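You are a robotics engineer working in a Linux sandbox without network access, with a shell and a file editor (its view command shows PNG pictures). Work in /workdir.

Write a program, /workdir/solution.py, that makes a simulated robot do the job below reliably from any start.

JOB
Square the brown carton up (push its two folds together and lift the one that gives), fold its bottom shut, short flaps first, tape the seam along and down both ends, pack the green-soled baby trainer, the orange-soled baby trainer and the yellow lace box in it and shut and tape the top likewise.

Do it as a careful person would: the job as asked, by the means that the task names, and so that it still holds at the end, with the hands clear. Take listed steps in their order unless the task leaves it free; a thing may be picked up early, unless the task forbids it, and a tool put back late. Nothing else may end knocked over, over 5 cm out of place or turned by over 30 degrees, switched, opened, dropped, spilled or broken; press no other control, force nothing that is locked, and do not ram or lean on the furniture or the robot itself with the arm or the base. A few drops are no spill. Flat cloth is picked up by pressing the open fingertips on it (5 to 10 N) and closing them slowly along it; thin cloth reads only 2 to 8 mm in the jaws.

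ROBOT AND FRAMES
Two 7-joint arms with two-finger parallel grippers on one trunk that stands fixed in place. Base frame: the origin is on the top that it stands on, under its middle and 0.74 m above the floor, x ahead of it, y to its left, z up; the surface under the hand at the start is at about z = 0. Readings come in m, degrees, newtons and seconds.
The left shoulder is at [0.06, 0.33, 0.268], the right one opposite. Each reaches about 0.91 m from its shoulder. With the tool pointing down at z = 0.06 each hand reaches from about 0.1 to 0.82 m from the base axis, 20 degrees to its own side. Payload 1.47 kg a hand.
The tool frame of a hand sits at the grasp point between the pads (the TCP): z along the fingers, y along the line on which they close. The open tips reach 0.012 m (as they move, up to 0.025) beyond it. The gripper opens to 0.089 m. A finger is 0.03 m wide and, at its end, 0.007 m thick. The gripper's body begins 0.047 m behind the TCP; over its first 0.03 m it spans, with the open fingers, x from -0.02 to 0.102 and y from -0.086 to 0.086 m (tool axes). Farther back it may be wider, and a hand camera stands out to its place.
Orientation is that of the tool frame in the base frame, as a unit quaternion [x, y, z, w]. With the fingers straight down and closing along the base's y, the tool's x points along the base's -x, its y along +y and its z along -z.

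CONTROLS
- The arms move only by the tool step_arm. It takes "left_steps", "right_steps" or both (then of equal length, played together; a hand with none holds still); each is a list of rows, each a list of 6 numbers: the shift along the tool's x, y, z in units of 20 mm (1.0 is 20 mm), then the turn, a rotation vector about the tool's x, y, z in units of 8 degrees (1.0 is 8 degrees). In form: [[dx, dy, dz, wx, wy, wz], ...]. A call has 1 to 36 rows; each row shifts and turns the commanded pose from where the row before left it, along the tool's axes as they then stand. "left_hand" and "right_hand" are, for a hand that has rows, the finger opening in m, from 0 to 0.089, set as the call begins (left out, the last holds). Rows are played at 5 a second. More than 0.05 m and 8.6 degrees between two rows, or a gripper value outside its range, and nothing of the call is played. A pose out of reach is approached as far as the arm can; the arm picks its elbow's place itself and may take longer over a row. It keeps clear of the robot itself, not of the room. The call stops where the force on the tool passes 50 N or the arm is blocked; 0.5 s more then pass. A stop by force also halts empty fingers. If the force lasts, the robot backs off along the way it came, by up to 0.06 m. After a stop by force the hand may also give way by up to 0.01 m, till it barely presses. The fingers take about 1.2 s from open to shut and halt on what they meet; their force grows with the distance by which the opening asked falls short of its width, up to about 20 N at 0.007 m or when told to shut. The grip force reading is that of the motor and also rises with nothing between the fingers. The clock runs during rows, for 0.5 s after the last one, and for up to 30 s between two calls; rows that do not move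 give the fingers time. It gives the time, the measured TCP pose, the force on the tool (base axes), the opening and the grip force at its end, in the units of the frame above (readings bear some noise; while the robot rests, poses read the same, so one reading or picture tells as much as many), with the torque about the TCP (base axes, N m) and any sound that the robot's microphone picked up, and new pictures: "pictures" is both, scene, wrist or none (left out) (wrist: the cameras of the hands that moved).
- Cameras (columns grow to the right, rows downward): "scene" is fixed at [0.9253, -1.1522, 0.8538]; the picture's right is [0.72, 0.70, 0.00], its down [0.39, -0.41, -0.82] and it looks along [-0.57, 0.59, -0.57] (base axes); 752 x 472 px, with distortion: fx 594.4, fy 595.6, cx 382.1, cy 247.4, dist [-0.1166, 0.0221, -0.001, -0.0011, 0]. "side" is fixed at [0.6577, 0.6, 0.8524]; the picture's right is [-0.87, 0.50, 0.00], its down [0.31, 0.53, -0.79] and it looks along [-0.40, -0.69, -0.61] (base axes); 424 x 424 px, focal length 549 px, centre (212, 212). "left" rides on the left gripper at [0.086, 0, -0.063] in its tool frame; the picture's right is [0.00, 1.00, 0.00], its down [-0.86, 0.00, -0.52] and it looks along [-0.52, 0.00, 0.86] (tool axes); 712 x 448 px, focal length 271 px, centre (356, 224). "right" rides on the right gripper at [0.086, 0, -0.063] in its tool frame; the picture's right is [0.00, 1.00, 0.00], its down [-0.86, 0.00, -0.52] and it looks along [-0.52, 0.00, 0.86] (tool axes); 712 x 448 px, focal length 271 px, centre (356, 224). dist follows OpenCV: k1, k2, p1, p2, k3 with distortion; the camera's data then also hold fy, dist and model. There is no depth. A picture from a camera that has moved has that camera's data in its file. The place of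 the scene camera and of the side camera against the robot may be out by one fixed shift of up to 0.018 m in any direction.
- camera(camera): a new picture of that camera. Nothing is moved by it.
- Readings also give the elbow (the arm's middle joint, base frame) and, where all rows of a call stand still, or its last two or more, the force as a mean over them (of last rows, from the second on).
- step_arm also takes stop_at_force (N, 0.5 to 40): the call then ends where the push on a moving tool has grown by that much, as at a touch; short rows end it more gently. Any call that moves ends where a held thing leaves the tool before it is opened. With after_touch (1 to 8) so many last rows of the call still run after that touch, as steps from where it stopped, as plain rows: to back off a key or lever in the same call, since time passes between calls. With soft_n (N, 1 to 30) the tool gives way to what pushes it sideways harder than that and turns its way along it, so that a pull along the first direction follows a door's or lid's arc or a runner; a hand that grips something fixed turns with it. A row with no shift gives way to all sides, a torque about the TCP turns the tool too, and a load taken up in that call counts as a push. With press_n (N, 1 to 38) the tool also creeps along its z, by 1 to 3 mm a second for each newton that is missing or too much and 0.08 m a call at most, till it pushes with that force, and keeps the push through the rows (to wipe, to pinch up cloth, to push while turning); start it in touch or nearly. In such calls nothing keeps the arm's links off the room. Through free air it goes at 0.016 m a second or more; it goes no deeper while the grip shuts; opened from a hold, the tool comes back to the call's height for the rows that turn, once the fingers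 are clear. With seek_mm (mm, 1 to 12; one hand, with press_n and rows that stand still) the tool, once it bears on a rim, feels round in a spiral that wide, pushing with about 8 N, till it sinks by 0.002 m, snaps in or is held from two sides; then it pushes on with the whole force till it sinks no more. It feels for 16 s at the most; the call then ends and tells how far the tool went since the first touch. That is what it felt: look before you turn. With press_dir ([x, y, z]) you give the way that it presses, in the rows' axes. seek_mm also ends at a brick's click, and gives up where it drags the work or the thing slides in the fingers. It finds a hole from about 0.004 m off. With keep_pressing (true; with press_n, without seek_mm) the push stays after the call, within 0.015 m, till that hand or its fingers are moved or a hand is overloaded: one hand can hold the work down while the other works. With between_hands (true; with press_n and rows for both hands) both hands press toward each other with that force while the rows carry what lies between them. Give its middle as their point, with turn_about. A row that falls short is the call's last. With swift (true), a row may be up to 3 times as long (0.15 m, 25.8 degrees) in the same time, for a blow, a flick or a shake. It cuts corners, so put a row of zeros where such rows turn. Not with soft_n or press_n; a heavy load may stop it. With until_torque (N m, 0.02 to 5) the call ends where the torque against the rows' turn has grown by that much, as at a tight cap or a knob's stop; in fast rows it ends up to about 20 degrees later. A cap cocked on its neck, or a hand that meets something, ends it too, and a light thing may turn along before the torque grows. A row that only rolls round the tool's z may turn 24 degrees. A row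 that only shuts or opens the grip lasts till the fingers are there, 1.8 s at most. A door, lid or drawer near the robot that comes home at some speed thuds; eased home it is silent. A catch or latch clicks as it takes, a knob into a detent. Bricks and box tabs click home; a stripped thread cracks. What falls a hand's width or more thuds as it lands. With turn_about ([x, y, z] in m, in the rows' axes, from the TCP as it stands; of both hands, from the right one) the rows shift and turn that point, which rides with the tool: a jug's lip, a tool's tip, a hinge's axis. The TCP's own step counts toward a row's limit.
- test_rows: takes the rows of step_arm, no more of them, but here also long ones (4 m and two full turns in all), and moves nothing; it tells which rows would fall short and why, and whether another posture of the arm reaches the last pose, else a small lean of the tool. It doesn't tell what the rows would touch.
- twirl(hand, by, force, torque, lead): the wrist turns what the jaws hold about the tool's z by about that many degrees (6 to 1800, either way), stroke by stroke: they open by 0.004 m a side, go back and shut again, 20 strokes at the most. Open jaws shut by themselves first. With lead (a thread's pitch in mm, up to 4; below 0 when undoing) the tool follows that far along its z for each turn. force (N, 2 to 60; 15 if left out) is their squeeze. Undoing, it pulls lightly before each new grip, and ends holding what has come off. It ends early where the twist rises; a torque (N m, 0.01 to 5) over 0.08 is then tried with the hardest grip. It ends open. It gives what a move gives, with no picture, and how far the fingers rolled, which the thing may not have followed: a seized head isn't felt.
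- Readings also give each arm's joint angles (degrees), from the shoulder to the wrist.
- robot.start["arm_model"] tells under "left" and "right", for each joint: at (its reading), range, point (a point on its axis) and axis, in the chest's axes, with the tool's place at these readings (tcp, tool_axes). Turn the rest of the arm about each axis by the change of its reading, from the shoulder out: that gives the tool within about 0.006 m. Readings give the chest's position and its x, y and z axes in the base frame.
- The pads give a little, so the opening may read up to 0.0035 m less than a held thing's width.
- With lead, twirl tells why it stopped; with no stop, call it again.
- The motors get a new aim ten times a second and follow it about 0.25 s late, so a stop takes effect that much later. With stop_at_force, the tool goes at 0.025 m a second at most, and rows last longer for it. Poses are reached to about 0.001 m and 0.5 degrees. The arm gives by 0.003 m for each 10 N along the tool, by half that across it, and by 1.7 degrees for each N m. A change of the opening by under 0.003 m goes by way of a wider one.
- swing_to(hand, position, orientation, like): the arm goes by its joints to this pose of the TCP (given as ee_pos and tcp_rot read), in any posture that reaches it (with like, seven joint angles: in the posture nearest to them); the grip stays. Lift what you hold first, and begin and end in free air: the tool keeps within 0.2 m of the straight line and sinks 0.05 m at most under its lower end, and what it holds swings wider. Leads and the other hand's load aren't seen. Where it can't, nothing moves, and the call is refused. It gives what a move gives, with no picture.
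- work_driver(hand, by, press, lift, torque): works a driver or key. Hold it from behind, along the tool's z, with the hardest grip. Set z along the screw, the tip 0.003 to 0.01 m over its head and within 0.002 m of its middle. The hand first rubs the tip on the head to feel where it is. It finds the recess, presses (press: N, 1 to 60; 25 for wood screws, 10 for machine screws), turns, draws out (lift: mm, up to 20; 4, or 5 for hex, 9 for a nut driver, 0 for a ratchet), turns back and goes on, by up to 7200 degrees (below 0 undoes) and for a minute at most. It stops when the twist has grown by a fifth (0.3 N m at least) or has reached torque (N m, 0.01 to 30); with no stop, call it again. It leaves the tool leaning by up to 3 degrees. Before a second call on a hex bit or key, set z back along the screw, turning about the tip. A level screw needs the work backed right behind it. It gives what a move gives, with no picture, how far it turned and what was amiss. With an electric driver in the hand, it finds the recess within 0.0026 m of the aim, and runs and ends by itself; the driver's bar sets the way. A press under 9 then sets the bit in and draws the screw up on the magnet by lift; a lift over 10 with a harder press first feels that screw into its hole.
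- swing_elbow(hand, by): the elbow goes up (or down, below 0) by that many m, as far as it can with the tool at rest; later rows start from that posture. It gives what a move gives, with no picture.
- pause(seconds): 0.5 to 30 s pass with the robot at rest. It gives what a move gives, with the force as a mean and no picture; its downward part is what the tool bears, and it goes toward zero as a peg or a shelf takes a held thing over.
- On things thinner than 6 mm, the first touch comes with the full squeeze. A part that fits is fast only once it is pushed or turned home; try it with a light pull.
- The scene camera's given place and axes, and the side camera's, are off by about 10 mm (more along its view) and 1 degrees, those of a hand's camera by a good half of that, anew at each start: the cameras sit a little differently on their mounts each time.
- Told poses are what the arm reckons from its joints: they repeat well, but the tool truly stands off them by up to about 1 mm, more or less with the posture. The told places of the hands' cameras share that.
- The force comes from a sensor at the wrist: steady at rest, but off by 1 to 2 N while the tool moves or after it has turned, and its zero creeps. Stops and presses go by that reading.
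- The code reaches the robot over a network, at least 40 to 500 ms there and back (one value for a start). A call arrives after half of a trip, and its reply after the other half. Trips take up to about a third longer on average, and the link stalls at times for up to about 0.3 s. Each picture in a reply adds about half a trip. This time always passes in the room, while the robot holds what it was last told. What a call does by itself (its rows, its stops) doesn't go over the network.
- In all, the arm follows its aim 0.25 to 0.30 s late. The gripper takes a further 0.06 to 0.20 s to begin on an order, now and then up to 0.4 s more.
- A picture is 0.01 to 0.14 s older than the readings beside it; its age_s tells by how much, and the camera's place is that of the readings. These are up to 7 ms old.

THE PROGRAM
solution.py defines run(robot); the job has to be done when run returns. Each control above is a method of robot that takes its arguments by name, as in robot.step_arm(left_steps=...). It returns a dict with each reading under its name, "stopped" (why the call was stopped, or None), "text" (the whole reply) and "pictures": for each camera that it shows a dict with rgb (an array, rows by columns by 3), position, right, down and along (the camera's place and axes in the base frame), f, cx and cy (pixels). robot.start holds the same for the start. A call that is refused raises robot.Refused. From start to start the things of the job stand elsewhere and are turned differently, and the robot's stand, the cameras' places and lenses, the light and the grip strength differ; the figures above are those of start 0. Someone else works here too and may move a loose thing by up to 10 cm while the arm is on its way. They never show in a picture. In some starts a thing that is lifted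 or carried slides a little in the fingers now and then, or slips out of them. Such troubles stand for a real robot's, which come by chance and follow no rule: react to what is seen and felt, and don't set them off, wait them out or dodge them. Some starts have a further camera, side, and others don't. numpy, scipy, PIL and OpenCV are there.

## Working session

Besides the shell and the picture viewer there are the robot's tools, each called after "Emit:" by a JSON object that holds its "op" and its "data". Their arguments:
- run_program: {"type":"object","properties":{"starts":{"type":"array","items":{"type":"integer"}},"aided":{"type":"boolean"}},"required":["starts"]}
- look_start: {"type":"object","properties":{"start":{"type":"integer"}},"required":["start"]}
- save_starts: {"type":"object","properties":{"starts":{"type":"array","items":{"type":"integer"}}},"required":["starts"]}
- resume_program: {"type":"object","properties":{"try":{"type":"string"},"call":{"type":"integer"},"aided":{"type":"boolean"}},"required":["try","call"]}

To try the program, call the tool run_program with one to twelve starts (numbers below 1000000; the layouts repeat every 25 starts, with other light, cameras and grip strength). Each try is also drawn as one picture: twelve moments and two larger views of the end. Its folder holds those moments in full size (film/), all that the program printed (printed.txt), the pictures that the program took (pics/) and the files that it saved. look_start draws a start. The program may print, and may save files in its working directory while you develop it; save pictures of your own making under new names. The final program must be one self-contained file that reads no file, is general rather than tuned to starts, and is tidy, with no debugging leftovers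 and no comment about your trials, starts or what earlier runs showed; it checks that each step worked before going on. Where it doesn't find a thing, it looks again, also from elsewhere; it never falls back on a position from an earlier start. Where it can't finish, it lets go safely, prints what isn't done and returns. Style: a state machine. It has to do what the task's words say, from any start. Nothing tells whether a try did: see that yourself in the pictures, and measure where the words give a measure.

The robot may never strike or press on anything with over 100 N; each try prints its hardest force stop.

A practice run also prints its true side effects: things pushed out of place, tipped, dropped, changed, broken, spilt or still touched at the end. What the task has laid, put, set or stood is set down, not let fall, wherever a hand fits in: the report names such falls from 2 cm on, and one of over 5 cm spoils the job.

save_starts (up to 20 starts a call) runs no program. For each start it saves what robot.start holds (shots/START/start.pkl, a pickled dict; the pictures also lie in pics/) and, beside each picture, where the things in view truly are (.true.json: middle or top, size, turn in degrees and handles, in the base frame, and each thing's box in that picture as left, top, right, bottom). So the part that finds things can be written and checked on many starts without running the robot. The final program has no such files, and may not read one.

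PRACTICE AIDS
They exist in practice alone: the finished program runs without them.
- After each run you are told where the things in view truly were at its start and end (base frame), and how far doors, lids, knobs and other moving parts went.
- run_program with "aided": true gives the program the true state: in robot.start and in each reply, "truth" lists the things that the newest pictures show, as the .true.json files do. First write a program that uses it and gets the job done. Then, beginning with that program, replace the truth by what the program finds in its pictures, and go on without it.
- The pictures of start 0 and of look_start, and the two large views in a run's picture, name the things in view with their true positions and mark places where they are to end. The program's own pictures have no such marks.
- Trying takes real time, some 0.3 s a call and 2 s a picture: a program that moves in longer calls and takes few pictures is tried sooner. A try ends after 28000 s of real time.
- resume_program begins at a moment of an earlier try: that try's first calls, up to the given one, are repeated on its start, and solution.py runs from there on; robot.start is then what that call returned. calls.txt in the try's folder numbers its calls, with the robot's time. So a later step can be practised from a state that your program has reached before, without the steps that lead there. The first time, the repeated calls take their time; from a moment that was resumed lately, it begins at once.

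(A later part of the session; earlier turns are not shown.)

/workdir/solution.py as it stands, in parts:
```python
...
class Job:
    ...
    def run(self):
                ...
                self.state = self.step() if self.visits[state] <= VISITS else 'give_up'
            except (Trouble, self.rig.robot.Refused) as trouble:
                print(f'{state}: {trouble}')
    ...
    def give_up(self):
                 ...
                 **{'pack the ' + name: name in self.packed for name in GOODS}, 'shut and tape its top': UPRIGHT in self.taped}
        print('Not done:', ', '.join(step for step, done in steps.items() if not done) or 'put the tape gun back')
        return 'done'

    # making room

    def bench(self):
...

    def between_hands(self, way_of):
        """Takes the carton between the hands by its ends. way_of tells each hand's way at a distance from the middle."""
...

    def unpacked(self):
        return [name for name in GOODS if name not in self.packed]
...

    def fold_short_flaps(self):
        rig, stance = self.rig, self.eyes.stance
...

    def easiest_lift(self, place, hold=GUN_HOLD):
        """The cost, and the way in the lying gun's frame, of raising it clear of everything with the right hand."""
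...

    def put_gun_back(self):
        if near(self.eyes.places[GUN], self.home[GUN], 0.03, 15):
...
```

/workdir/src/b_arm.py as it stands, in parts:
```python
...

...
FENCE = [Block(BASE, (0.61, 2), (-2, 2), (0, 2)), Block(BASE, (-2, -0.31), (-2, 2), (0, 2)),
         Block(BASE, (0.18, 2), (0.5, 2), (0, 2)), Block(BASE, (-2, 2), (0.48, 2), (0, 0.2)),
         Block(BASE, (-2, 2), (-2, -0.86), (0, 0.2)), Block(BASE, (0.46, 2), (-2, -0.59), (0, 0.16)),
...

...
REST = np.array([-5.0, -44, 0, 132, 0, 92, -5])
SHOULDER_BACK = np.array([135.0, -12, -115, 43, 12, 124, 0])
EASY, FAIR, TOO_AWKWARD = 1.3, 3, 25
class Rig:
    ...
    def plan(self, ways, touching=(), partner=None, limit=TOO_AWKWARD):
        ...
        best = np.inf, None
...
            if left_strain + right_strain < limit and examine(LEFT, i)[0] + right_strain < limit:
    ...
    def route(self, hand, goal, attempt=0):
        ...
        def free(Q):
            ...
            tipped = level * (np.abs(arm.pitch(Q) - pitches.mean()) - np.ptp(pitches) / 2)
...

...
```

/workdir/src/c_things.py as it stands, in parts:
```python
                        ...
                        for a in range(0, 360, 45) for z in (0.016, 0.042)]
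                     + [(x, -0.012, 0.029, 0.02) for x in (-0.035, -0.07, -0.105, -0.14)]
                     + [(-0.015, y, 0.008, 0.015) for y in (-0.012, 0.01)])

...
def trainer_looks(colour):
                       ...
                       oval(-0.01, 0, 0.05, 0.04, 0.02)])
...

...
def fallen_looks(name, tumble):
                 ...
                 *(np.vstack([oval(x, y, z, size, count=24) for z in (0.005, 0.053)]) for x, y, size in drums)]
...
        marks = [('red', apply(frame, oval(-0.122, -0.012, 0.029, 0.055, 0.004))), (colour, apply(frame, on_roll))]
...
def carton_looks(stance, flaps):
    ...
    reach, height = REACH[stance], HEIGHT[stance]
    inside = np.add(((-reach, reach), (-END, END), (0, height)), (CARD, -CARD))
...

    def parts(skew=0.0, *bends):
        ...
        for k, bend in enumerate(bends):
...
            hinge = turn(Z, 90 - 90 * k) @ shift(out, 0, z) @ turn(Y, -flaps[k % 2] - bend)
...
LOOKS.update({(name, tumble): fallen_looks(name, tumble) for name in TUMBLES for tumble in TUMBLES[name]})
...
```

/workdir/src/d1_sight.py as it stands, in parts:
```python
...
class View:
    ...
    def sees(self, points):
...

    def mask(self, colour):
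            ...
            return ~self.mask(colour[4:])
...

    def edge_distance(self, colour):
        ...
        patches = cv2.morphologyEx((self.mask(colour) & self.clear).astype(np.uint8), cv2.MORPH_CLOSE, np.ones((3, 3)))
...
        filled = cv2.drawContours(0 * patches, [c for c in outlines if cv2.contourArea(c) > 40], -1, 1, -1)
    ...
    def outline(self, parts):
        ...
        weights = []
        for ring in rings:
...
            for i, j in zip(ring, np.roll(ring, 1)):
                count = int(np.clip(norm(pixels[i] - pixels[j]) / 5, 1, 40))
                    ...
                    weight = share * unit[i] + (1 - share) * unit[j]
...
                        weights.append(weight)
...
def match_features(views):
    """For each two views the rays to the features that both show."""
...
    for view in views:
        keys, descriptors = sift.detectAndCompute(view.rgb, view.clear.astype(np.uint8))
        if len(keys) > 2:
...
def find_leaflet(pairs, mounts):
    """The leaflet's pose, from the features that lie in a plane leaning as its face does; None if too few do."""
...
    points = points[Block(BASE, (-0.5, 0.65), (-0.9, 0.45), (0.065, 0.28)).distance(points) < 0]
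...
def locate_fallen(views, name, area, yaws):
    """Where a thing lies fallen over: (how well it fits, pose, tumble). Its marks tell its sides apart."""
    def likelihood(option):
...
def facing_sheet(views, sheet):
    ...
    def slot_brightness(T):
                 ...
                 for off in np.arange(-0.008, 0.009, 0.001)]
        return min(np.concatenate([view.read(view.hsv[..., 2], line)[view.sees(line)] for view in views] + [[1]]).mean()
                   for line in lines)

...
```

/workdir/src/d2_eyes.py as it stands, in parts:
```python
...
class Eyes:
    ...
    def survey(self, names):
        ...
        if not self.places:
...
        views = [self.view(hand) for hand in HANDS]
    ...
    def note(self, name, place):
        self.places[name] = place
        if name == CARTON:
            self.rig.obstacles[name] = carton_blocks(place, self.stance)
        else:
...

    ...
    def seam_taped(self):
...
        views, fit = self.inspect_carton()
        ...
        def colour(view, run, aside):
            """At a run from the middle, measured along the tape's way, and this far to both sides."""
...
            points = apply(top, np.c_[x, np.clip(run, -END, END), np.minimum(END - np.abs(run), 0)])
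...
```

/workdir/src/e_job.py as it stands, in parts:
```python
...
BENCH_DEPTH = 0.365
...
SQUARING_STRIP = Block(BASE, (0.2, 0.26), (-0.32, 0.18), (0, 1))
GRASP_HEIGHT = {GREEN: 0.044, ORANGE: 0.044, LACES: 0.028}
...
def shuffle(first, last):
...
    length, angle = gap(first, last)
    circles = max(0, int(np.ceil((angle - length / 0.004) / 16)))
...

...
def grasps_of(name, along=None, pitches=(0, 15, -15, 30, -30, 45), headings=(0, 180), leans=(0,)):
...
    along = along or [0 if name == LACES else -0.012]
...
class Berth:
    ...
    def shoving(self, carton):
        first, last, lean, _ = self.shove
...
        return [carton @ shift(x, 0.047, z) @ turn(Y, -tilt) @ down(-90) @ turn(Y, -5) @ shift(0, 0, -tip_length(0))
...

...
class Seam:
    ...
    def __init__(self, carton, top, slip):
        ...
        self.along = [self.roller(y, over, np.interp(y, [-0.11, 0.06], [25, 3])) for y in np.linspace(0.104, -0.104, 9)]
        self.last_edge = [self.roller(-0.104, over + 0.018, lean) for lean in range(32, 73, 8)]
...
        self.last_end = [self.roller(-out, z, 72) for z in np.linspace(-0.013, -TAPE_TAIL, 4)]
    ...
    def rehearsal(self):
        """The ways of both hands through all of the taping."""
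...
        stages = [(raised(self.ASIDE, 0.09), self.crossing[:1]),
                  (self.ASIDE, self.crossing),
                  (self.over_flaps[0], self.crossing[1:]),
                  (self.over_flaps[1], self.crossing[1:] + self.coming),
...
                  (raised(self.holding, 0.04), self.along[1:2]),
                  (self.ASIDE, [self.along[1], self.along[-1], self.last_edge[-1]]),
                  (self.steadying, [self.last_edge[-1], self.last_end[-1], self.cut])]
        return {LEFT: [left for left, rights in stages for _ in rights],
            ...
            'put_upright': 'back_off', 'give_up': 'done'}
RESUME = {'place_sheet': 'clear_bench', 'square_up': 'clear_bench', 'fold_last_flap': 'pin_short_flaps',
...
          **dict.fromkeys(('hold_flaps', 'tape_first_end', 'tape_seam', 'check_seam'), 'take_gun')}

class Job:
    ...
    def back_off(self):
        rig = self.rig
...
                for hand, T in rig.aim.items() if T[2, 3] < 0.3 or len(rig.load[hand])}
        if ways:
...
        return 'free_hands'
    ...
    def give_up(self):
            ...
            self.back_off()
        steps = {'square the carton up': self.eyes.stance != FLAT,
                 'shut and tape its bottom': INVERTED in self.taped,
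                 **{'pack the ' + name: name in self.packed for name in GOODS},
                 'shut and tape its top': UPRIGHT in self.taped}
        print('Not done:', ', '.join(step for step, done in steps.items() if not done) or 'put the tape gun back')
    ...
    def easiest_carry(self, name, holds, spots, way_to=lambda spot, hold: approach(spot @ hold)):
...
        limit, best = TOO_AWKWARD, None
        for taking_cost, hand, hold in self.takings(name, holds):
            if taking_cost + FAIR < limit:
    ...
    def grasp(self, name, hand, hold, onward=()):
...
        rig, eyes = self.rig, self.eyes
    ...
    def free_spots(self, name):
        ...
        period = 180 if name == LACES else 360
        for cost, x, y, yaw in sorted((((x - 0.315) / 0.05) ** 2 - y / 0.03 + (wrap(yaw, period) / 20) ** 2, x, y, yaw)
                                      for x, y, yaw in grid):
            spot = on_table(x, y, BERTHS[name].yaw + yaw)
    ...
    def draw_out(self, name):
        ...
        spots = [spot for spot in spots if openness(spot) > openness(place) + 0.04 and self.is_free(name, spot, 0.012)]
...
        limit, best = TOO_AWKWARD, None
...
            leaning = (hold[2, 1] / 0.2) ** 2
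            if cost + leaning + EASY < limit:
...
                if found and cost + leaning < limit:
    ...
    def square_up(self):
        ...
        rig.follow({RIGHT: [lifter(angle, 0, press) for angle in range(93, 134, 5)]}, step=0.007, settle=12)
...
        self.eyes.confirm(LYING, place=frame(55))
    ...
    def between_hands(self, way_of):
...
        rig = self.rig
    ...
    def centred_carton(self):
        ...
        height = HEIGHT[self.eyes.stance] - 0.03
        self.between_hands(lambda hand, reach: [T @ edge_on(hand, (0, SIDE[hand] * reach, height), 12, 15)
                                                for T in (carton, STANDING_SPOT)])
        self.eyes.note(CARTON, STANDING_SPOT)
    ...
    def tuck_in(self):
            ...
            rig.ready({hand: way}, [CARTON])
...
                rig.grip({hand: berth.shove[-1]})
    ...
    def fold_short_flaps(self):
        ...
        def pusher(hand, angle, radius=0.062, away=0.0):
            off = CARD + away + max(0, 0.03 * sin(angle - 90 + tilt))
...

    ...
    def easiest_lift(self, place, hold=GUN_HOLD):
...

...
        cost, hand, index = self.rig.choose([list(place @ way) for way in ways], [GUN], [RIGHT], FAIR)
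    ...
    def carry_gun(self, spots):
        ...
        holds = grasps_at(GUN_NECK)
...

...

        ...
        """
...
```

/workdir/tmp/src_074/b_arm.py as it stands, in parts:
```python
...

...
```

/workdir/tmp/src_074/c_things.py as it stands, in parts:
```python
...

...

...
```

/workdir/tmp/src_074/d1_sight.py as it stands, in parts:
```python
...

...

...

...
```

```bash
cd /workdir && diff -rq src tmp/src_074; python3 - <<'EOF'
from ed import *
# statements that read better split in two
sub(ARM,'''        for (i, (left_strain, left)), (j, (right_strain, right)) in itertools.product(*(enumerate(options[hand]) for hand in HANDS)):''',
'''        pairings = itertools.product(*(enumerate(options[hand]) for hand in HANDS))
        for (i, (left_strain, left)), (j, (right_strain, right)) in pairings:''')
sub(ARM,'''            return (distances > needed).all(0) & (tipped * lever < 2) & (arm.spare_travel(Q) > min(8, *arm.spare_travel(ends)) - 1)''',
'''            in_range = arm.spare_travel(Q) > min(8, *arm.spare_travel(ends)) - 1
            return (distances > needed).all(0) & (tipped * lever < 2) & in_range''')
sub(ARM,'''FENCE = [''','''
# The arms keep out of the fence: the walls, the shelves and whatever stands at the table's far ends.
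FENCE = [''')
sub(ARM,'''REST = np.array([-5.0''','''
# Postures in which an arm is out of the other's way, and grades of the cost of a motion.
REST = np.array([-5.0''')
sub(THINGS,'''(-0.035, -0.07, -0.105, -0.14)] + [(-0.015''','''(-0.035, -0.07, -0.105, -0.14)]
                     + [(-0.015''')
sub(THINGS,'''    return Looks(marks, lambda: {'not grey or buff': [heel, front], 'pale': [oval(-0.042, 0, 0.0578, 0.036, 0.019, 24)]})''',
'''    lining = oval(-0.042, 0, 0.0578, 0.036, 0.019, 24)
    return Looks(marks, lambda: {'not grey or buff': [heel, front], 'pale': [lining]})''')
sub(THINGS,'''        on_roll = oval(0.035, 0.052, 0.012, 0.05, 0.004) if tumble.roll == 180 else oval(0.035, 0.015, 0.029, 0.085, 0.004)''',
'''        on_roll = oval(0.035, 0.052, 0.012, 0.05, 0.004) if tumble.roll == 180 else oval(*GUN_ROLL, 0.085, 0.004)''')
sub(THINGS,'''            out, half, z = ((LENGTH / 2, WIDTH / 2 - CARD, height - 2 * CARD), (WIDTH / 2, LENGTH / 2, height - CARD))[k % 2]''',
'''            out, half, z = hinges[k % 2]''')
sub(THINGS,'''(0, height)), (CARD, -CARD))
''','''(0, height)), (CARD, -CARD))
    hinges = (LENGTH / 2, WIDTH / 2 - CARD, height - 2 * CARD), (WIDTH / 2, LENGTH / 2, height - CARD)
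''')
sub(THINGS,'''FLAP_TIPS = [apply(turn(Z, 90 - 90 * k), corners(([(END, FLANK)[k % 2] - CARD / 2], np.linspace(-0.06, 0.06, 7), [FLAP - 0.02])))
             for k in range(4)]''','''FLAP_TIPS = [apply(turn(Z, 90 - 90 * k), corners(([out - CARD / 2], np.linspace(-0.06, 0.06, 7), [FLAP - 0.02])))
             for k, out in enumerate((END, FLANK, END, FLANK))]''')
sub(SIGHT,'''        return np.all([self.read(self.clear, points) > 0.99, *(~block.hides(self.pose[:3, 3], points) for block in self.screens)], axis=0)''',
'''        unscreened = [~block.hides(self.pose[:3, 3], points) for block in self.screens]
        return np.all([self.read(self.clear, points) > 0.99, *unscreened], axis=0)''')
sub(SIGHT,'''        return np.any([cv2.inRange(self.hsv, *np.array(COLOURS[shade], float).T) for shade in colour.split(' or ')], axis=0)''',
'''        ranges = [np.array(COLOURS[shade], float).T for shade in colour.split(' or ')]
        return np.any([cv2.inRange(self.hsv, low, high) for low, high in ranges], axis=0)''')
sub(SIGHT,'''        outlines = cv2.findContours(patches, cv2.RETR_LIST if colour == 'pale' else cv2.RETR_EXTERNAL, cv2.CHAIN_APPROX_SIMPLE)[0]''',
'''        mode = cv2.RETR_LIST if colour == 'pale' else cv2.RETR_EXTERNAL
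        outlines = cv2.findContours(patches, mode, cv2.CHAIN_APPROX_SIMPLE)[0]''')
sub(SIGHT,'''                    if all(cv2.pointPolygonTest(pixels[other], weight @ pixels, True) < 0.5 for other in rings if other is not ring):''',
'''                    if all(cv2.pointPolygonTest(other, weight @ pixels, True) < 0.5 for other in others):''')
sub(SIGHT,'''        for ring in rings:
''','''        for ring in rings:
            others = [pixels[other] for other in rings if other is not ring]
''')
sub(SIGHT,'''    found = []
    for view in views:
        keys, descriptors = cv2.SIFT_create(contrastThreshold=0.015).detectAndCompute(''','''    sift, found = cv2.SIFT_create(contrastThreshold=0.015), []
    for view in views:
        keys, descriptors = sift.detectAndCompute(''')
sub(SIGHT,'''    points = np.vstack([p[(np.abs(miss) < 1) & (sine > 0.2)] for p, miss, sine in (crossing(*pair, mounts) for pair in pairs)])''',
'''    crossings = [crossing(*pair, mounts) for pair in pairs]
    points = np.vstack([p[(np.abs(miss) < 1) & (sine > 0.2)] for p, miss, sine in crossings])''')
sub(SIGHT,'''(how well it fits, pose, tumble). Its outline alone does not tell the sides apart."""''','''(how well it fits, pose, tumble). Its marks tell its sides apart."""''')
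sub(SIGHT,'''        return min(np.concatenate([view.read(view.hsv[..., 2], line)[view.sees(line)] for view in views] + [[1]]).mean() for line in lines)''',
'''        return min(np.concatenate([view.read(view.hsv[..., 2], line)[view.sees(line)] for view in views] + [[1]]).mean()
                   for line in lines)''')
sub(EYES,'''        self.rig.obstacles[name] = carton_blocks(place, self.stance) if name == CARTON else blocks_of(name, place @ self.attitude(name))''',
'''        if name == CARTON:
            self.rig.obstacles[name] = carton_blocks(place, self.stance)
        else:
            self.rig.obstacles[name] = blocks_of(name, place @ self.attitude(name))''')
sub(EYES,'''            rig.obstacles[LEAFLET] = [Block(BASE, (0.15, 1), (-1, 1), (0, 0.28)), Block(BASE, (-1, -0.15), (-1, 1), (0, 0.28))]''',
'''            rig.obstacles[LEAFLET] = [Block(BASE, unseen, (-1, 1), (0, 0.28)) for unseen in ((0.15, 1), (-1, -0.15))]''')
sub(EYES,'''"""Whether tape shows all along the seam and down both ends: redder than the card beside it, or paler where it gleams."""''',
'''"""Whether tape shows all along the seam and down both ends: it is redder than the card beside it, or gleams."""''')
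sub(EYES,'''            x, run, _ = corners((np.add.outer((-aside, aside), (-0.004, 0, 0.004)).ravel(), run + np.array([-0.004, 0, 0.004]), [0])).T''',
'''            patch = np.array([-0.004, 0, 0.004])
            x, run, _ = corners((np.r_[patch - aside, patch + aside], patch + run, [0])).T''')
sub(JOB,'''BENCH, SQUARING_STRIP = Block(BASE, (0.1, BENCH_DEPTH), (-0.28, 0.125), (0, 1)), Block(''','''BENCH = Block(BASE, (0.1, BENCH_DEPTH), (-0.28, 0.125), (0, 1))
SQUARING_STRIP = Block(''')
sub(JOB,'''"""The way of fingertips that slide a thing. They only turn it while it moves, so they add small circles to a short way."""''',
'''"""The way of fingertips that slide a thing. They only turn it while it moves, so a short way gets circles added."""''')
sub(JOB,'''    return [shift(0.015 * (1 - cos(360 * circles * share)), 0.015 * sin(360 * circles * share), 0) @ blend(first, last, share)
            for share in np.linspace(0, 1, 12 * max(circles, 1) + 1)]''','''    shares = np.linspace(0, 1, 12 * max(circles, 1) + 1)
    return [shift(0.015 * (1 - cos(phase)), 0.015 * sin(phase), 0) @ blend(first, last, share)
            for share, phase in zip(shares, 360 * circles * shares)]''')
sub(JOB,'''"""Poses of the tool in a thing's frame that hold it across its width, the plainest first; by default the firm ones."""''',
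'''"""Poses of the tool in a thing's frame that hold it across its width, the plainest first; by default firm ones."""''')
sub(JOB,'''                for x, z, tilt in ((first, 0.21, 0), (first, 0.09, 0), (first, 0.013, 0), (last, 0.013, lean), (last, 0.21, lean))]''',
'''                for x, z, tilt in stops]''')
sub(JOB,'''        first, last, lean, _ = self.shove
''','''        first, last, lean, _ = self.shove
        stops = (first, 0.21, 0), (first, 0.09, 0), (first, 0.013, 0), (last, 0.013, lean), (last, 0.21, lean)
''')
sub(JOB,''' for lean in range(32, 73, 8)] + [self.roller(-out - 0.01, over + 0.01, 72)]''',''' for lean in range(32, 73, 8)]
        self.last_edge.append(self.roller(-out - 0.01, over + 0.01, 72))''')
sub(JOB,'''        stages = [(raised(self.ASIDE, 0.09), self.crossing[:1]), (self.ASIDE, self.crossing),
                  (self.over_flaps[0], self.crossing[1:]), (self.over_flaps[1], self.crossing[1:] + self.coming),
                  (self.holding, [self.coming[1], self.first_end[0], self.first_end[-1], self.first_edge, self.along[1]]),
                  (raised(self.holding, 0.04), self.along[1:2]), (self.ASIDE, [self.along[1], self.along[-1], self.last_edge[-1]]),
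''','''        first_stroke = [self.coming[1], self.first_end[0], self.first_end[-1], self.first_edge, self.along[1]]
        stages = [(raised(self.ASIDE, 0.09), self.crossing[:1]),
                  (self.ASIDE, self.crossing),
                  (self.over_flaps[0], self.crossing[1:]),
                  (self.over_flaps[1], self.crossing[1:] + self.coming),
                  (self.holding, first_stroke),
                  (raised(self.holding, 0.04), self.along[1:2]),
                  (self.ASIDE, [self.along[1], self.along[-1], self.last_edge[-1]]),
''')
sub(JOB,''' 'fold_last_flap': 'pin_short_flaps', 'tuck_in': 'pack',
          'tape_last_end': 'put_gun_down', **dict''',''' 'fold_last_flap': 'pin_short_flaps',
          'tuck_in': 'pack', 'tape_last_end': 'put_gun_down',
          **dict''')
sub(JOB,'''        low = {hand: T for hand, T in rig.aim.items() if T[2, 3] < 0.3 or len(rig.load[hand])}
        if low:
            rig.move({hand: [shift(0, -0.1 * T[1, 2], 0.13) @ T] for hand, T in low.items()}, step=0.005, stop_at_force=25)''',
'''        ways = {hand: [shift(0, -0.1 * T[1, 2], 0.13) @ T]
                for hand, T in rig.aim.items() if T[2, 3] < 0.3 or len(rig.load[hand])}
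        if ways:
            rig.move(ways, step=0.005, stop_at_force=25)''')
sub(JOB,'''        steps = {'square the carton up': self.eyes.stance != FLAT, 'shut and tape its bottom': INVERTED in self.taped,
                 **{'pack the ' + name: name in self.packed for name in GOODS}, 'shut''','''        steps = {'square the carton up': self.eyes.stance != FLAT,
                 'shut and tape its bottom': INVERTED in self.taped,
                 **{'pack the ' + name: name in self.packed for name in GOODS},
                 'shut''')
sub(JOB,'''"""Which hand takes a thing by which of the holds to which of the spots, the earlier the better; None if none does."""''',
'''"""Which hand takes a thing by which hold to which of the spots, the earlier the better; None if none does."""''')
sub(JOB,'''"""Closes the hand on a thing. Unless it has fallen over, the hand looks on its way down whether it is still there."""''',
'''"""Closes the hand on a thing. If it stands upright, the hand looks on its way down whether it is still there."""''')
sub(JOB,'''        for cost, x, y, yaw in sorted((((x - 0.315) / 0.05) ** 2 - y / 0.03 + (wrap(yaw, period) / 20) ** 2, x, y, yaw) for x, y, yaw in grid):''',
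'''        for cost, x, y, yaw in sorted((((x - 0.315) / 0.05) ** 2 - y / 0.03 + (wrap(yaw, period) / 20) ** 2, x, y, yaw)
                                      for x, y, yaw in grid):''')
sub(JOB,'''        limit, best = TOO_AWKWARD, None
        for cost, hand, hold in self.takings(name, grasps_of(name, (0.035, -0.035), range(-45, 61, 15), leans=(0, 12, -12, 20, -20))):''',
'''        holds = grasps_of(name, (0.035, -0.035), range(-45, 61, 15), leans=(0, 12, -12, 20, -20))
        limit, best = TOO_AWKWARD, None
        for cost, hand, hold in self.takings(name, holds):''')
sub(JOB,'''                cost, found, index = rig.choose([approach(place @ hold) + approach(spot @ hold)[::-1] for spot in spots], [name], [hand], FAIR)''',
'''                ways = [approach(place @ hold) + approach(spot @ hold)[::-1] for spot in spots]
                cost, found, index = rig.choose(ways, [name], [hand], FAIR)''')
sub(JOB,'''        rig.follow({RIGHT: [lifter(angle, 0, press / 2) for angle in range(128, 87, -5)] + [raised(lifter(88, 0.02), 0.08)]},
                   step=0.015)''','''        returning = [lifter(angle, 0, press / 2) for angle in range(128, 87, -5)]
        rig.follow({RIGHT: returning + [raised(lifter(88, 0.02), 0.08)]}, step=0.015)''')
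sub(JOB,'''"""Takes the carton between the hands by its ends. way_of tells each hand's way at a distance from the middle."""''',
'''"""Carries the carton by its ends. way_of tells each hand's way at a distance from the carton's middle."""''')
sub(JOB,'''        self.between_hands(lambda hand, reach: [T @ edge_on(hand, (0, SIDE[hand] * reach, height), 12, 15) for T in (carton, STANDING_SPOT)])''',
'''        self.between_hands(lambda hand, reach: [T @ edge_on(hand, (0, SIDE[hand] * reach, height), 12, 15)
                                                for T in (carton, STANDING_SPOT)])''')
sub(JOB,'''            if rig.move({hand: way[:2]}, step=0.015) and rig.move({hand: way[2:-1]}, step=0.005, angle=3, stop_at_force=10):''',
'''            entered = rig.move({hand: way[:2]}, step=0.015)
            if entered and rig.move({hand: way[2:-1]}, step=0.005, angle=3, stop_at_force=10):''')
sub(JOB,'''            point = (0, SIDE[hand] * (LENGTH / 2 - radius * sin(angle) + off * cos(angle)), radius * cos(angle) + off * sin(angle))
            return hinges @ edge_on(hand, point, tilt, 5)''','''            y, z = LENGTH / 2 - radius * sin(angle) + off * cos(angle), radius * cos(angle) + off * sin(angle)
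            return hinges @ edge_on(hand, (0, SIDE[hand] * y, z), tilt, 5)''')
sub(JOB,'''        lifts = [gun_lift(back, aside) for back in (0, 0.1, 0.2) for aside in (0, -0.06, 0.06)]
        ways = [[raised(hold, 0.09), *(lift @ hold)] for lift in np.array(lifts) if min(map(room, lift)) > min(room(BASE) - 0.005, 0.04)]''',
'''        needed = min(room(BASE) - 0.005, 0.04)
        lifts = np.array([gun_lift(back, aside) for back in (0, 0.1, 0.2) for aside in (0, -0.06, 0.06)])
        ways = [[raised(hold, 0.09), *(lift @ hold)] for lift in lifts if min(map(room, lift)) > needed]''')
sub(JOB,'''        self.carry(GUN, self.easiest_carry(GUN, holds, spots) or self.easiest_carry(GUN, holds, self.spots_near(GUN, RELAY_SPOT)))''',
'''        move = self.easiest_carry(GUN, holds, spots) or self.easiest_carry(GUN, holds, self.spots_near(GUN, RELAY_SPOT))
        self.carry(GUN, move)''')
sub(JOB,'''"""Rolls the gun along the way, pushing against the normal; returns how often tape was heard to come off the roll.

        give is the hand's yield in m/N.''','''"""Rolls the gun along the way, pushing against the normal; give is the hand's yield in m/N.

        Returns how often tape was heard to come off the roll.''')
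EOF
cat > wrap.py <<'EOF'
# wraps over-long lines at the shallowest bracket level, with visual indent
import tokenize, io, glob, ast
for f in sorted(glob.glob('src/*.py')):
    text=open(f).read(); before=ast.dump(ast.parse(text)); lines=text.split('\n'); stack=[]; cands={}; prev=None
    for t in tokenize.generate_tokens(io.StringIO(text).readline):
        r,c=t.start
        if stack and prev and prev.end[0]==r and t.type not in (tokenize.NL,tokenize.COMMENT):
            kind=0 if t.string=='for' else 1 if prev.string==',' else 2 if t.string in('if','or','and') else None
            if kind is not None: cands.setdefault(r,[]).append((len(stack),kind,c,stack[-1]))
        if t.type==tokenize.OP and t.string in '([{': stack.append(c+1)
        if t.type==tokenize.OP and t.string in ')]}': stack.pop()
        prev=t
    for r in range(len(lines),0,-1):
        L=lines[r-1]
        if len(L)<=120: continue
        ok=[(d,k,c if k==0 else -c,c,i) for d,k,c,i in cands.get(r,[]) if len(L[:c].rstrip())<=120 and i+len(L)-c<=120]
        if not ok: print('LEFT',f,r,L); continue
        *_,c,i=min(ok); lines[r-1:r]=[L[:c].rstrip(),' '*i+L[c:]]; print('\n'.join(lines[r-1:r+1]))
    text='\n'.join(lines); assert ast.dump(ast.parse(text))==before; open(f,'w').write(text)
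EOF
python3 wrap.py
```

```text
            return tree[random.integers(len(tree))][-1] + random.normal(0, 1.5 * scatter, 7) * random.integers(2,
                                                                                                               size=7)
            needed = np.minimum((at_ends[:, None] + (0.0002 + berth / 40) * away).min(2),
                                np.add([[0.05], [0.03], [0.06]], berth))
                 ('black', oval(0, 0.028 * side, 0.026, 0.1, 0.002)),
                 (colour, oval(-0.035, -0.018 * side, 0.028, 0.04, 0.006)),
        parts = [gun_handle(),
                 *(np.vstack([oval(x, y, z, size, count=24) for z in (0.005, 0.053)]) for x, y, size in drums)]
    front = np.vstack([oval(0.014, 0, 0.004, 0.11, 0.054), oval(0.02, 0, 0.02, 0.108, 0.052),
                       oval(-0.01, 0, 0.05, 0.04, 0.02)])
    heel = np.vstack([oval(-0.04, 0, 0.003, 0.068, 0.047), oval(-0.042, 0, 0.03, 0.06, 0.042),
                      oval(-0.044, 0, 0.057, 0.05, 0.03)])
        return [Block(pose @ turn(Y, LEAFLET_LEAN), (0, 0.06), across, (0, LEAFLET_FACE)),
                Block(pose, (0.01, 0.2), across, (0, 0.01))]
    options = [(*fit_outline(views, LOOKS[name, tumble], start)[:2], tumble)
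               for tumble in TUMBLES[name] for start in starts]
        shares = [np.nan_to_num(share_of(views, colour, apply(place, points))).mean()
                  for colour, points in LOOKS[name, tumble].marks]
        return np.concatenate([view.read(edge, outlines[view, colour] @ np.vstack(parts[colour]))
                               for (view, colour), edge in edges.items()])
        return {colour: [apply(T, part) for part in parts]
                for colour, parts in looks.parts(*(values * spreads)[3:]).items()}
        outside, inside = (cv2.distanceTransform(m, cv2.DIST_L2, cv2.DIST_MASK_PRECISE)
                           for m in (1 - filled, filled | ~self.clear))
        parts = {colour: [apply(inv(hold @ pads), part) for part in group]
                 for colour, group in LOOKS[name].parts().items()}
LEFT src/e_job.py 350         """Closes the hand on a thing. If it stands upright, the hand looks on its way down whether it is still there."""
        return ARM_FEET + [block for other, group in self.rig.obstacles.items() if other not in (name, 'table')
                           for block in group]
        waiting = [name for name in GOODS if name not in self.laid_out
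                   or nearest(self.bench(), footprint(name, places[name])) < 0]
        return {LEFT: [left for left, rights in stages for _ in rights],
                RIGHT: [T for _, rights in stages for T in rights]}
        return shift(apply(self.carton, (0, y, self.top))) @ down(heading) @ turn(Y, pitch) @ shift(0.009, 0,
                                                                                                    -tip_length(OPEN))
```

```bash
cd /workdir && python3 - <<'EOF'
from ed import *
import re
t=open(ARM).read()
t=re.sub(r"            return tree\[random.integers\(len\(tree\)\)\]\[-1\] \+ random.normal\(0, 1.5 \* scatter, 7\) \* random.integers\(2,\n +size=7\)",
"            tip = tree[random.integers(len(tree))][-1]\n            return tip + random.normal(0, 1.5 * scatter, 7) * random.integers(2, size=7)",t); open(ARM,'w').write(t)
t=open(JOB).read()
t=re.sub(r"        return shift\(apply\(self.carton, \(0, y, self.top\)\)\) @ down\(heading\) @ turn\(Y, pitch\) @ shift\(0.009, 0,\n +-tip_length\(OPEN\)\)",
"        point = apply(self.carton, (0, y, self.top))\n        return shift(point) @ down(heading) @ turn(Y, pitch) @ shift(0.009, 0, -tip_length(OPEN))",t); open(JOB,'w').write(t)
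sub(JOB,'''If it stands upright, the hand looks on its way down whether it is still there."""''','''If that is upright, the hand looks on its way down whether it has moved."""''')
sub(JOB,'''        waiting = [name for name in GOODS if name not in self.laid_out
                   or nearest(''','''        waiting = [name for name in GOODS
                   if name not in self.laid_out or nearest(''')
sub(JOB,'''    def between_hands(self, way_of):''','''    # turning the carton over

    def between_hands(self, way_of):''')
sub(JOB,'''    def unpacked(self):''','''    # packing

    def unpacked(self):''')
sub(JOB,'''    def fold_short_flaps(self):''','''    # folding the flaps

    def fold_short_flaps(self):''')
sub(JOB,'''    def easiest_lift(self''','''    # taping

    def easiest_lift(self''')
sub(JOB,'''    # making room
''','''    # making room, and moving things about
''')
sub(JOB,'''            return 'done'
        self.carry_gun([self.home[GUN]])
        return 'put_gun_back'
''','''            return 'stand_clear'
        self.carry_gun([self.home[GUN]])
        return 'put_gun_back'

    def stand_clear(self):
        for hand in HANDS:
            if self.rig.aim[hand][2, 3] < 0.3:
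                self.rig.rest(hand)
        return 'done'
''')
sub(JOB,'''    def put_gun_back(self):''','''    # tidying up

    def put_gun_back(self):''')
sub(JOB,'''except (Trouble, self.rig.robot.Refused) as trouble:''','''except (Trouble, ValueError, self.rig.robot.Refused) as trouble:''')
sub(JOB,''' or 'put the tape gun back')''',''' or 'tidy up')''')
EOF
python3 wrap.py; ./mk; python3 - <<'EOF'
# unused names
import ast,re,collections
src=open('/workdir/solution.py').read(); tree=ast.parse(src)
words=collections.Counter(re.findall(r'\w+',src))
for n in ast.walk(tree):
    if isinstance(n,(ast.FunctionDef,ast.ClassDef)) and words[n.name]<2: print('unused def',n.name)
    if isinstance(n,ast.Attribute) and isinstance(n.ctx,ast.Store) and words[n.attr]<2: print('unused attr',n.attr)
    if isinstance(n,ast.alias) and words[n.asname or n.name]<2: print('unused import',n.name)
for n in tree.body:
    if isinstance(n,ast.Assign):
        for m in ast.walk(n):
            if isinstance(m,ast.Name) and isinstance(m.ctx,ast.Store) and words[m.id]<2: print('unused const',m.id)
for f in ast.walk(tree):
    if isinstance(f,ast.FunctionDef):
        st={m.id for m in ast.walk(f) if isinstance(m,ast.Name) and isinstance(m.ctx,ast.Store)}|{a.arg for a in f.args.args}; ld={m.id for m in ast.walk(f) if isinstance(m,ast.Name) and isinstance(m.ctx,ast.Load)}
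        if st-ld-{'_','self'}: print(f.name,st-ld-{'_','self'})
EOF
S="[0,17,9,3]" UNTIL=done T=560 ./par tmp/all.py 2>&1 | cut -c1-200 | tail -12
```

```text
over_the_way {'tree'}
wrist_high {'tree'}
# 0 oRp-30>28,28,0 gRp45>4,-74,172 lRp15>30,37,-165 tRp40>19,-57,15     plan between_hands 6.7 mut 177 | l 26,-50,17,157,21,61,120 o/r 71,92 lim 15 | r 82,-82,-35,161,-38,85,160 o/r 68,122 lim 10
lLp-8oLp-18gRp15>28,34,180 gLp26tRp40>2,15,-179 ok 40s 190 # 9 gRp-15>31,34,180 oRp0>31,26,0 lRp0>32,18,-180     plan between_hands 6.7 mut 177 | l 26,-50,17,157,21,61,120 o/r 71,45 lim 15 | r 82,-82,
lLp-8oLp-18gLp20ok 22s 147 # 17 oRp45    plan grasp 4.7 mut 429 | r 32,-81,-66,159,-50,133,-160 o/r 64,23 lim 15
>28,34,45 gRp-15>15,-72,22 lRp0>31,23,-180 tRp40>19,-57,15     plan between_hands 6.8 mut 177 | l 26,-50,17,157,21,61,120 o/r 71,97 lim 15 | r 82,-82,-35,161,-38,85,160 o/r 68,122 lim 10
lLp-8oLp-18gRp15>28,34,180 gLp26tRp40>2,15,-179 ok 43s 192 # 3 gRp-15>31,34,180 oRp-15>31,26,0 lRp-15>32,18,0     plan between_hands 6.7 mut 177 | l 26,-50,17,157,21,61,120 o/r 71,61 lim 15 | r 82,-82
lLp-8oLp-18gLp20ok 24s 157 
```

```bash
cd /workdir && head -12 vis.py | cut -c1-250; cat > tmp/reg.py <<'EOF'
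import os
src=open('vis.py').read()
if os.environ['P']=='0': src=src.replace('/workdir/src/','/workdir/tmp/src_074/').replace("'src/","'tmp/src_074/")
exec(src)
out=[]
fs=sorted(glob.glob('runs/074_start75/see_*.pkl'))
for f in fs[::5]:
    views,m=seen(f); name=m['name']
    if 'area' not in m: continue
    looks=carton_looks(m['stance'],m['flaps']) if name==CARTON else LOOKS[name]
    q,T,v=locate(views,looks,m['area'],m['yaws']); out.append(round(q+(0 if T is None else T.sum()),6))
views,m=seen(fs[0]); pairs=match_features(views); mo=calibrate(pairs); out.append(find_leaflet(pairs,mo).sum()); out.append(locate_fallen(views,GUN,TABLE,ALL_YAWS)[0]); out.append(np.sum(FLAP_TIPS))
print(len(out),sum(out), 'shuffle doc', len(shuffle.__doc__))
EOF
./par tmp/reg.py
```

```text
# offline vision helpers: from vis import *
import glob, json, pickle, sys, time, os, builtins
for f in sorted(glob.glob('/workdir/src/*.py')): exec(compile(open(f).read(), f, 'exec'))
np.set_printoptions(precision=3, suppress=True, linewidth=200)
TRUE_NAME = {GREEN: 'green-soled baby trainer', ORANGE: 'orange-soled baby trainer', LACES: 'yellow lace box', GUN: 'red tape gun', CARTON: 'brown carton', LEAFLET: 'leaflet'}
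def pic(p):
    c = {k: (np.array(v) if isinstance(v, list) else v) for k, v in json.load(open(p[:-4] + '.json')).items()}
    c['rgb'] = cv2.imread(p)[:, :, ::-1].copy(); return c
def truths(s):
    o = {}
    for f in glob.glob(f'/workdir/shots/{s % 25}/pics/*.true.json'):
        for t in json.load(open(f))['things']: o[t['name']] = t
Traceback (most recent call last):
  File "<stdin>", line 12, in <module>
AttributeError: 'NoneType' object has no attribute 'sum'
Traceback (most recent call last):
  File "<stdin>", line 12, in <module>
AttributeError: 'NoneType' object has no attribute 'sum'
```

```bash
cd /workdir && sed -i "s#views,m=seen(fs\[0\])#views,m=seen(sorted(glob.glob('runs/074_start45/see_*.pkl'))[0])#" tmp/reg.py && ./par tmp/reg.py; ./par tmp/seam.py tmp/st.py 2>&1 | tail -4 | cut -c1-200; grep -h "see leaflet" runs/074_start{50,67,75,92}/log.txt | tr '\n' ' '; ./mk; cp -r src tmp/src_075; wc -l solution.py
```

```text
14 54.08091033015845 shuffle doc 117
14 54.08091033015845 shuffle doc 110
{(0, True): 34, (0.03, False): 34}
{(0, True): 27, (0.03, False): 27}
    see leaflet 4,-36,-1     see leaflet 4,-36,-1     see leaflet None     see leaflet 5,-3,-0     see leaflet 5,-3,-0     see leaflet 5,-3,-0     see leaflet 3,-14,1     see leaflet None     see leaflet None 2219 solution.py
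```

Emit:
{"op": "run_program", "data": {"starts": [102,103,105,109,116,100,117,104,108,111,113,119]}}

```text
start 102: the program ran to its end; ended at 1280 s after 655 calls; force stops 0; side effects: none; picture: runs/075_start102/film.png
truly, at the start (base frame, m): brown carton middle [0.188, -0.124, 0.002], turned -101.0 degrees; green-soled baby trainer middle [0.209, 0.188, 0.029], turned -75.0 degrees; brown carton inside top [0.149, -0.117, 0.079], turned -101.0 degrees; orange-soled baby trainer middle [0.213, 0.08, 0.029], turned -89.0 degrees; yellow lace box middle [0.021, 0.21, 0.013], turned 4.0 degrees; leaflet middle [0.464, -0.18, 0.133], turned -79.0 degrees; brown carton left top flap middle [0.273, -0.105, 0.008], turned to 0.0 degrees (shut 90.0, open 0.0); brown carton front top flap middle [0.27, -0.14, 0.002], turned to 0.0 degrees (shut 90.0, open 0.0); brown carton left wall middle [0.194, -0.09, 0.008], turned to 2.0 degrees (shut 90.0, open 0.0); brown carton back top flap middle [0.242, -0.287, 0.011], turned to 0.0 degrees (shut 90.0, open 0.0); notebook middle [0.501, 0.295, 0.007], turned -10.0 degrees; brown carton back wall middle [0.16, -0.271, 0.011], turned to 178.0 degrees (shut 90.0, open 0.0); brown carton left bottom flap middle [0.116, -0.075, 0.008], turned to 0.0 degrees (shut 90.0, open 0.0); brown carton front bottom flap middle [0.105, -0.109, 0.002], turned to 0.0 degrees (shut 90.0, open 0.0); brown carton back bottom flap middle [0.077, -0.256, 0.011], turned to 0.0 degrees (shut 90.0, open 0.0)
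truly, at the end (base frame, m): brown carton middle [0.356, -0.032, 0.047], turned -90.0 degrees; green-soled baby trainer middle [0.286, -0.063, 0.036], turned -179.0 degrees; brown carton inside top [0.279, -0.032, 0.008], turned -90.0 degrees; orange-soled baby trainer middle [0.23, -0.012, 0.035], turned -177.0 degrees; yellow lace box middle [0.334, 0.025, 0.02], turned 90.0 degrees; brown carton right top flap middle [0.277, -0.108, 0.089], turned to 90.0 degrees (shut 90.0, open 0.0); brown carton left top flap middle [0.281, 0.039, 0.089], turned to 90.0 degrees (shut 90.0, open 0.0); brown carton back top flap middle [0.24, -0.037, 0.093], turned to 90.2 degrees (shut 90.0, open 0.0); brown carton front top flap middle [0.318, -0.032, 0.093], turned to 90.3 degrees (shut 90.0, open 0.0); brown carton right wall middle [0.278, -0.147, 0.047], turned to 87.7 degrees (shut 90.0, open 0.0); brown carton left wall middle [0.28, 0.077, 0.047], turned to 87.7 degrees (shut 90.0, open 0.0); brown carton back wall middle [0.202, -0.037, 0.047], turned to 92.3 degrees (shut 90.0, open 0.0); leaflet middle [0.49, -0.183, 0.133], turned -85.0 degrees; brown carton left bottom flap middle [0.281, 0.039, 0.005], turned to 89.7 degrees (shut 90.0, open 0.0); brown carton back bottom flap middle [0.24, -0.037, 0.002], turned to 90.0 degrees (shut 90.0, open 0.0); brown carton front bottom flap middle [0.318, -0.032, 0.002], turned to 90.0 degrees (shut 90.0, open 0.0)
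truly, parts that move: brown carton left top flap turns from 90 (shut) to 0 (open) degrees: 0 at the start, 0 to 107.4 on the way, 90 at the end; brown carton front top flap turns from 90 (shut) to 0 (open) degrees: 0 at the start, -1.6 to 90.8 on the way, 90.3 at the end; brown carton left wall turns from 90 (shut) to 0 (open) degrees: 2 at the start, 2 to 135 on the way, 87.7 at the end; brown carton back top flap turns from 90 (shut) to 0 (open) degrees: 0 at the start, 0 to 90.3 on the way, 90.2 at the end; brown carton back wall turns from 90 (shut) to 0 (open) degrees: 178 at the start, 45 to 178 on the way, 92.3 at the end; brown carton left bottom flap turns from 90 (shut) to 0 (open) degrees: 0 at the start, 0 to 151.3 on the way, 89.7 at the end; brown carton front bottom flap turns from 90 (shut) to 0 (open) degrees: 0 at the start, 0 to 90.3 on the way, 90 at the end; brown carton back bottom flap turns from 90 (shut) to 0 (open) degrees: 0 at the start, 0 to 90.4 on the way, 90 at the end

start 103: the program ran to its end; ended at 1208 s after 633 calls; force stops 0; side effects: none; picture: runs/075_start103/film.png
truly, at the start (base frame, m): green-soled baby trainer middle [0.179, 0.233, 0.029], turned -94.0 degrees; brown carton inside top [0.086, -0.095, 0.079], turned -90.0 degrees; orange-soled baby trainer middle [0.146, 0.099, 0.029], turned -170.0 degrees; yellow lace box middle [0.022, 0.17, 0.013], turned 8.0 degrees; leaflet middle [0.485, -0.17, 0.133], turned -90.0 degrees; notebook middle [0.501, 0.295, 0.007], turned -10.0 degrees; brown carton left top flap middle [0.206, -0.06, 0.008], turned to 0.0 degrees (shut 90.0, open 0.0); brown carton front top flap middle [0.21, -0.095, 0.002], turned to 0.0 degrees (shut 90.0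, open 0.0); brown carton back top flap middle [0.21, -0.245, 0.011], turned to 0.0 degrees (shut 90.0, open 0.0); brown carton left wall middle [0.126, -0.06, 0.008], turned to 2.0 degrees (shut 90.0, open 0.0); brown carton right top flap middle [0.206, -0.28, 0.004], turned to -0.0 degrees (shut 90.0, open 0.0); brown carton back wall middle [0.126, -0.245, 0.011], turned to 178.0 degrees (shut 90.0, open 0.0); brown carton left bottom flap middle [0.046, -0.06, 0.008], turned to 0.0 degrees (shut 90.0, open 0.0); brown carton front bottom flap middle [0.042, -0.095, 0.002], turned to 0.0 degrees (shut 90.0, open 0.0)
truly, at the end (base frame, m): brown carton middle [0.358, -0.027, 0.047], turned -87.0 degrees; green-soled baby trainer middle [0.29, -0.061, 0.036], turned -176.0 degrees; orange-soled baby trainer middle [0.232, -0.015, 0.035], turned -177.0 degrees; yellow lace box middle [0.333, 0.027, 0.02], turned 93.0 degrees; brown carton left top flap middle [0.279, 0.04, 0.089], turned to 90.0 degrees (shut 90.0, open 0.0); brown carton right top flap middle [0.283, -0.107, 0.089], turned to 90.0 degrees (shut 90.0, open 0.0); brown carton back top flap middle [0.243, -0.039, 0.093], turned to 90.2 degrees (shut 90.0, open 0.0); brown carton front top flap middle [0.319, -0.029, 0.093], turned to 90.3 degrees (shut 90.0, open 0.0); brown carton left wall middle [0.275, 0.078, 0.047], turned to 87.7 degrees (shut 90.0, open 0.0); brown carton right wall middle [0.287, -0.145, 0.047], turned to 87.7 degrees (shut 90.0, open 0.0); brown carton back wall middle [0.205, -0.04, 0.047], turned to 92.3 degrees (shut 90.0, open 0.0); leaflet middle [0.485, -0.17, 0.133], turned -90.0 degrees; brown carton left bottom flap middle [0.279, 0.04, 0.005], turned to 89.7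 degrees (shut 90.0, open 0.0); brown carton back bottom flap middle [0.243, -0.039, 0.002], turned to 90.0 degrees (shut 90.0, open 0.0); brown carton front bottom flap middle [0.319, -0.029, 0.002], turned to 90.0 degrees (shut 90.0, open 0.0)
truly, parts that move: brown carton left top flap turns from 90 (shut) to 0 (open) degrees: 0 at the start, 0 to 107.5 on the way, 90 at the end; brown carton front top flap turns from 90 (shut) to 0 (open) degrees: 0 at the start, -1.5 to 90.8 on the way, 90.3 at the end; brown carton back top flap turns from 90 (shut) to 0 (open) degrees: 0 at the start, -1.4 to 90.3 on the way, 90.2 at the end; brown carton left wall turns from 90 (shut) to 0 (open) degrees: 2 at the start, 2 to 135 on the way, 87.7 at the end; brown carton right top flap turns from 90 (shut) to 0 (open) degrees: -0 at the start, -0 to 110.4 on the way, 90 at the end; brown carton back wall turns from 90 (shut) to 0 (open) degrees: 178 at the start, 45 to 178 on the way, 92.3 at the end; brown carton left bottom flap turns from 90 (shut) to 0 (open) degrees: 0 at the start, 0 to 151.2 on the way, 89.7 at the end; brown carton front bottom flap turns from 90 (shut) to 0 (open) degrees: 0 at the start, 0 to 90.3 on the way, 90 at the end

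start 105: the program ran to its end; ended at 1786 s after 832 calls; force stops 0; side effects: none; picture: runs/075_start105/film.png
truly, at the start (base frame, m): green-soled baby trainer middle [0.247, 0.282, 0.029], turned 72.0 degrees; brown carton inside top [0.161, -0.113, 0.079], turned -103.0 degrees; orange-soled baby trainer middle [0.245, 0.089, 0.029], turned 127.0 degrees; yellow lace box middle [0.05, 0.116, 0.013], turned 153.0 degrees; leaflet middle [0.496, -0.154, 0.133], turned -97.0 degrees; notebook middle [0.501, 0.295, 0.007], turned -10.0 degrees; brown carton front top flap middle [0.281, -0.142, 0.002], turned to 0.0 degrees (shut 90.0, open 0.0); brown carton left top flap middle [0.286, -0.107, 0.008], turned to 0.0 degrees (shut 90.0, open 0.0); brown carton back top flap middle [0.247, -0.288, 0.011], turned to 0.0 degrees (shut 90.0, open 0.0); brown carton right top flap middle [0.235, -0.321, 0.004], turned to -0.0 degrees (shut 90.0, open 0.0); brown carton left wall middle [0.208, -0.088, 0.008], turned to 2.0 degrees (shut 90.0, open 0.0); brown carton back wall middle [0.165, -0.268, 0.011], turned to 178.0 degrees (shut 90.0, open 0.0); brown carton right wall middle [0.157, -0.303, 0.004], turned to 2.0 degrees (shut 90.0, open 0.0); brown carton left bottom flap middle [0.13, -0.07, 0.008], turned to 0.0 degrees (shut 90.0, open 0.0); brown carton front bottom flap middle [0.118, -0.103, 0.002], turned to 0.0 degrees (shut 90.0, open 0.0); brown carton back bottom flap middle [0.084, -0.249, 0.011], turned to 0.0 degrees (shut 90.0, open 0.0)
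truly, at the end (base frame, m): brown carton middle [0.345, 0.002, 0.047], turned -89.0 degrees; green-soled baby trainer middle [0.274, -0.03, 0.036], turned -179.0 degrees; brown carton inside top [0.268, 0.001, 0.008], turned -89.0 degrees; orange-soled baby trainer middle [0.221, 0.008, 0.035], turned 179.0 degrees; yellow lace box middle [0.317, 0.048, 0.02], turned 92.0 degrees; red tape gun middle [0.218, -0.244, 0.06], turned -103.0 degrees; brown carton right top flap middle [0.268, -0.077, 0.09], turned to 88.4 degrees (shut 90.0, open 0.0); brown carton right wall middle [0.271, -0.115, 0.047], turned to 87.4 degrees (shut 90.0, open 0.0); brown carton back top flap middle [0.214, -0.007, 0.124], turned to 36.4 degrees (shut 90.0, open 0.0); brown carton front top flap middle [0.315, 0.001, 0.116], turned to 52.7 degrees (shut 90.0, open 0.0); brown carton back wall middle [0.192, -0.008, 0.047], turned to 92.6 degrees (shut 90.0, open 0.0); brown carton back bottom flap middle [0.23, -0.007, 0.002], turned to 90.0 degrees (shut 90.0, open 0.0); brown carton front bottom flap middle [0.307, 0.001, 0.002], turned to 90.0 degrees (shut 90.0, open 0.0); brown carton left top flap middle [0.268, 0.071, 0.09], turned to 88.8 degrees (shut 90.0, open 0.0); leaflet middle [0.496, -0.154, 0.133], turned -97.0 degrees; brown carton left bottom flap middle [0.268, 0.071, 0.005], turned to 89.7 degrees (shut 90.0, open 0.0)
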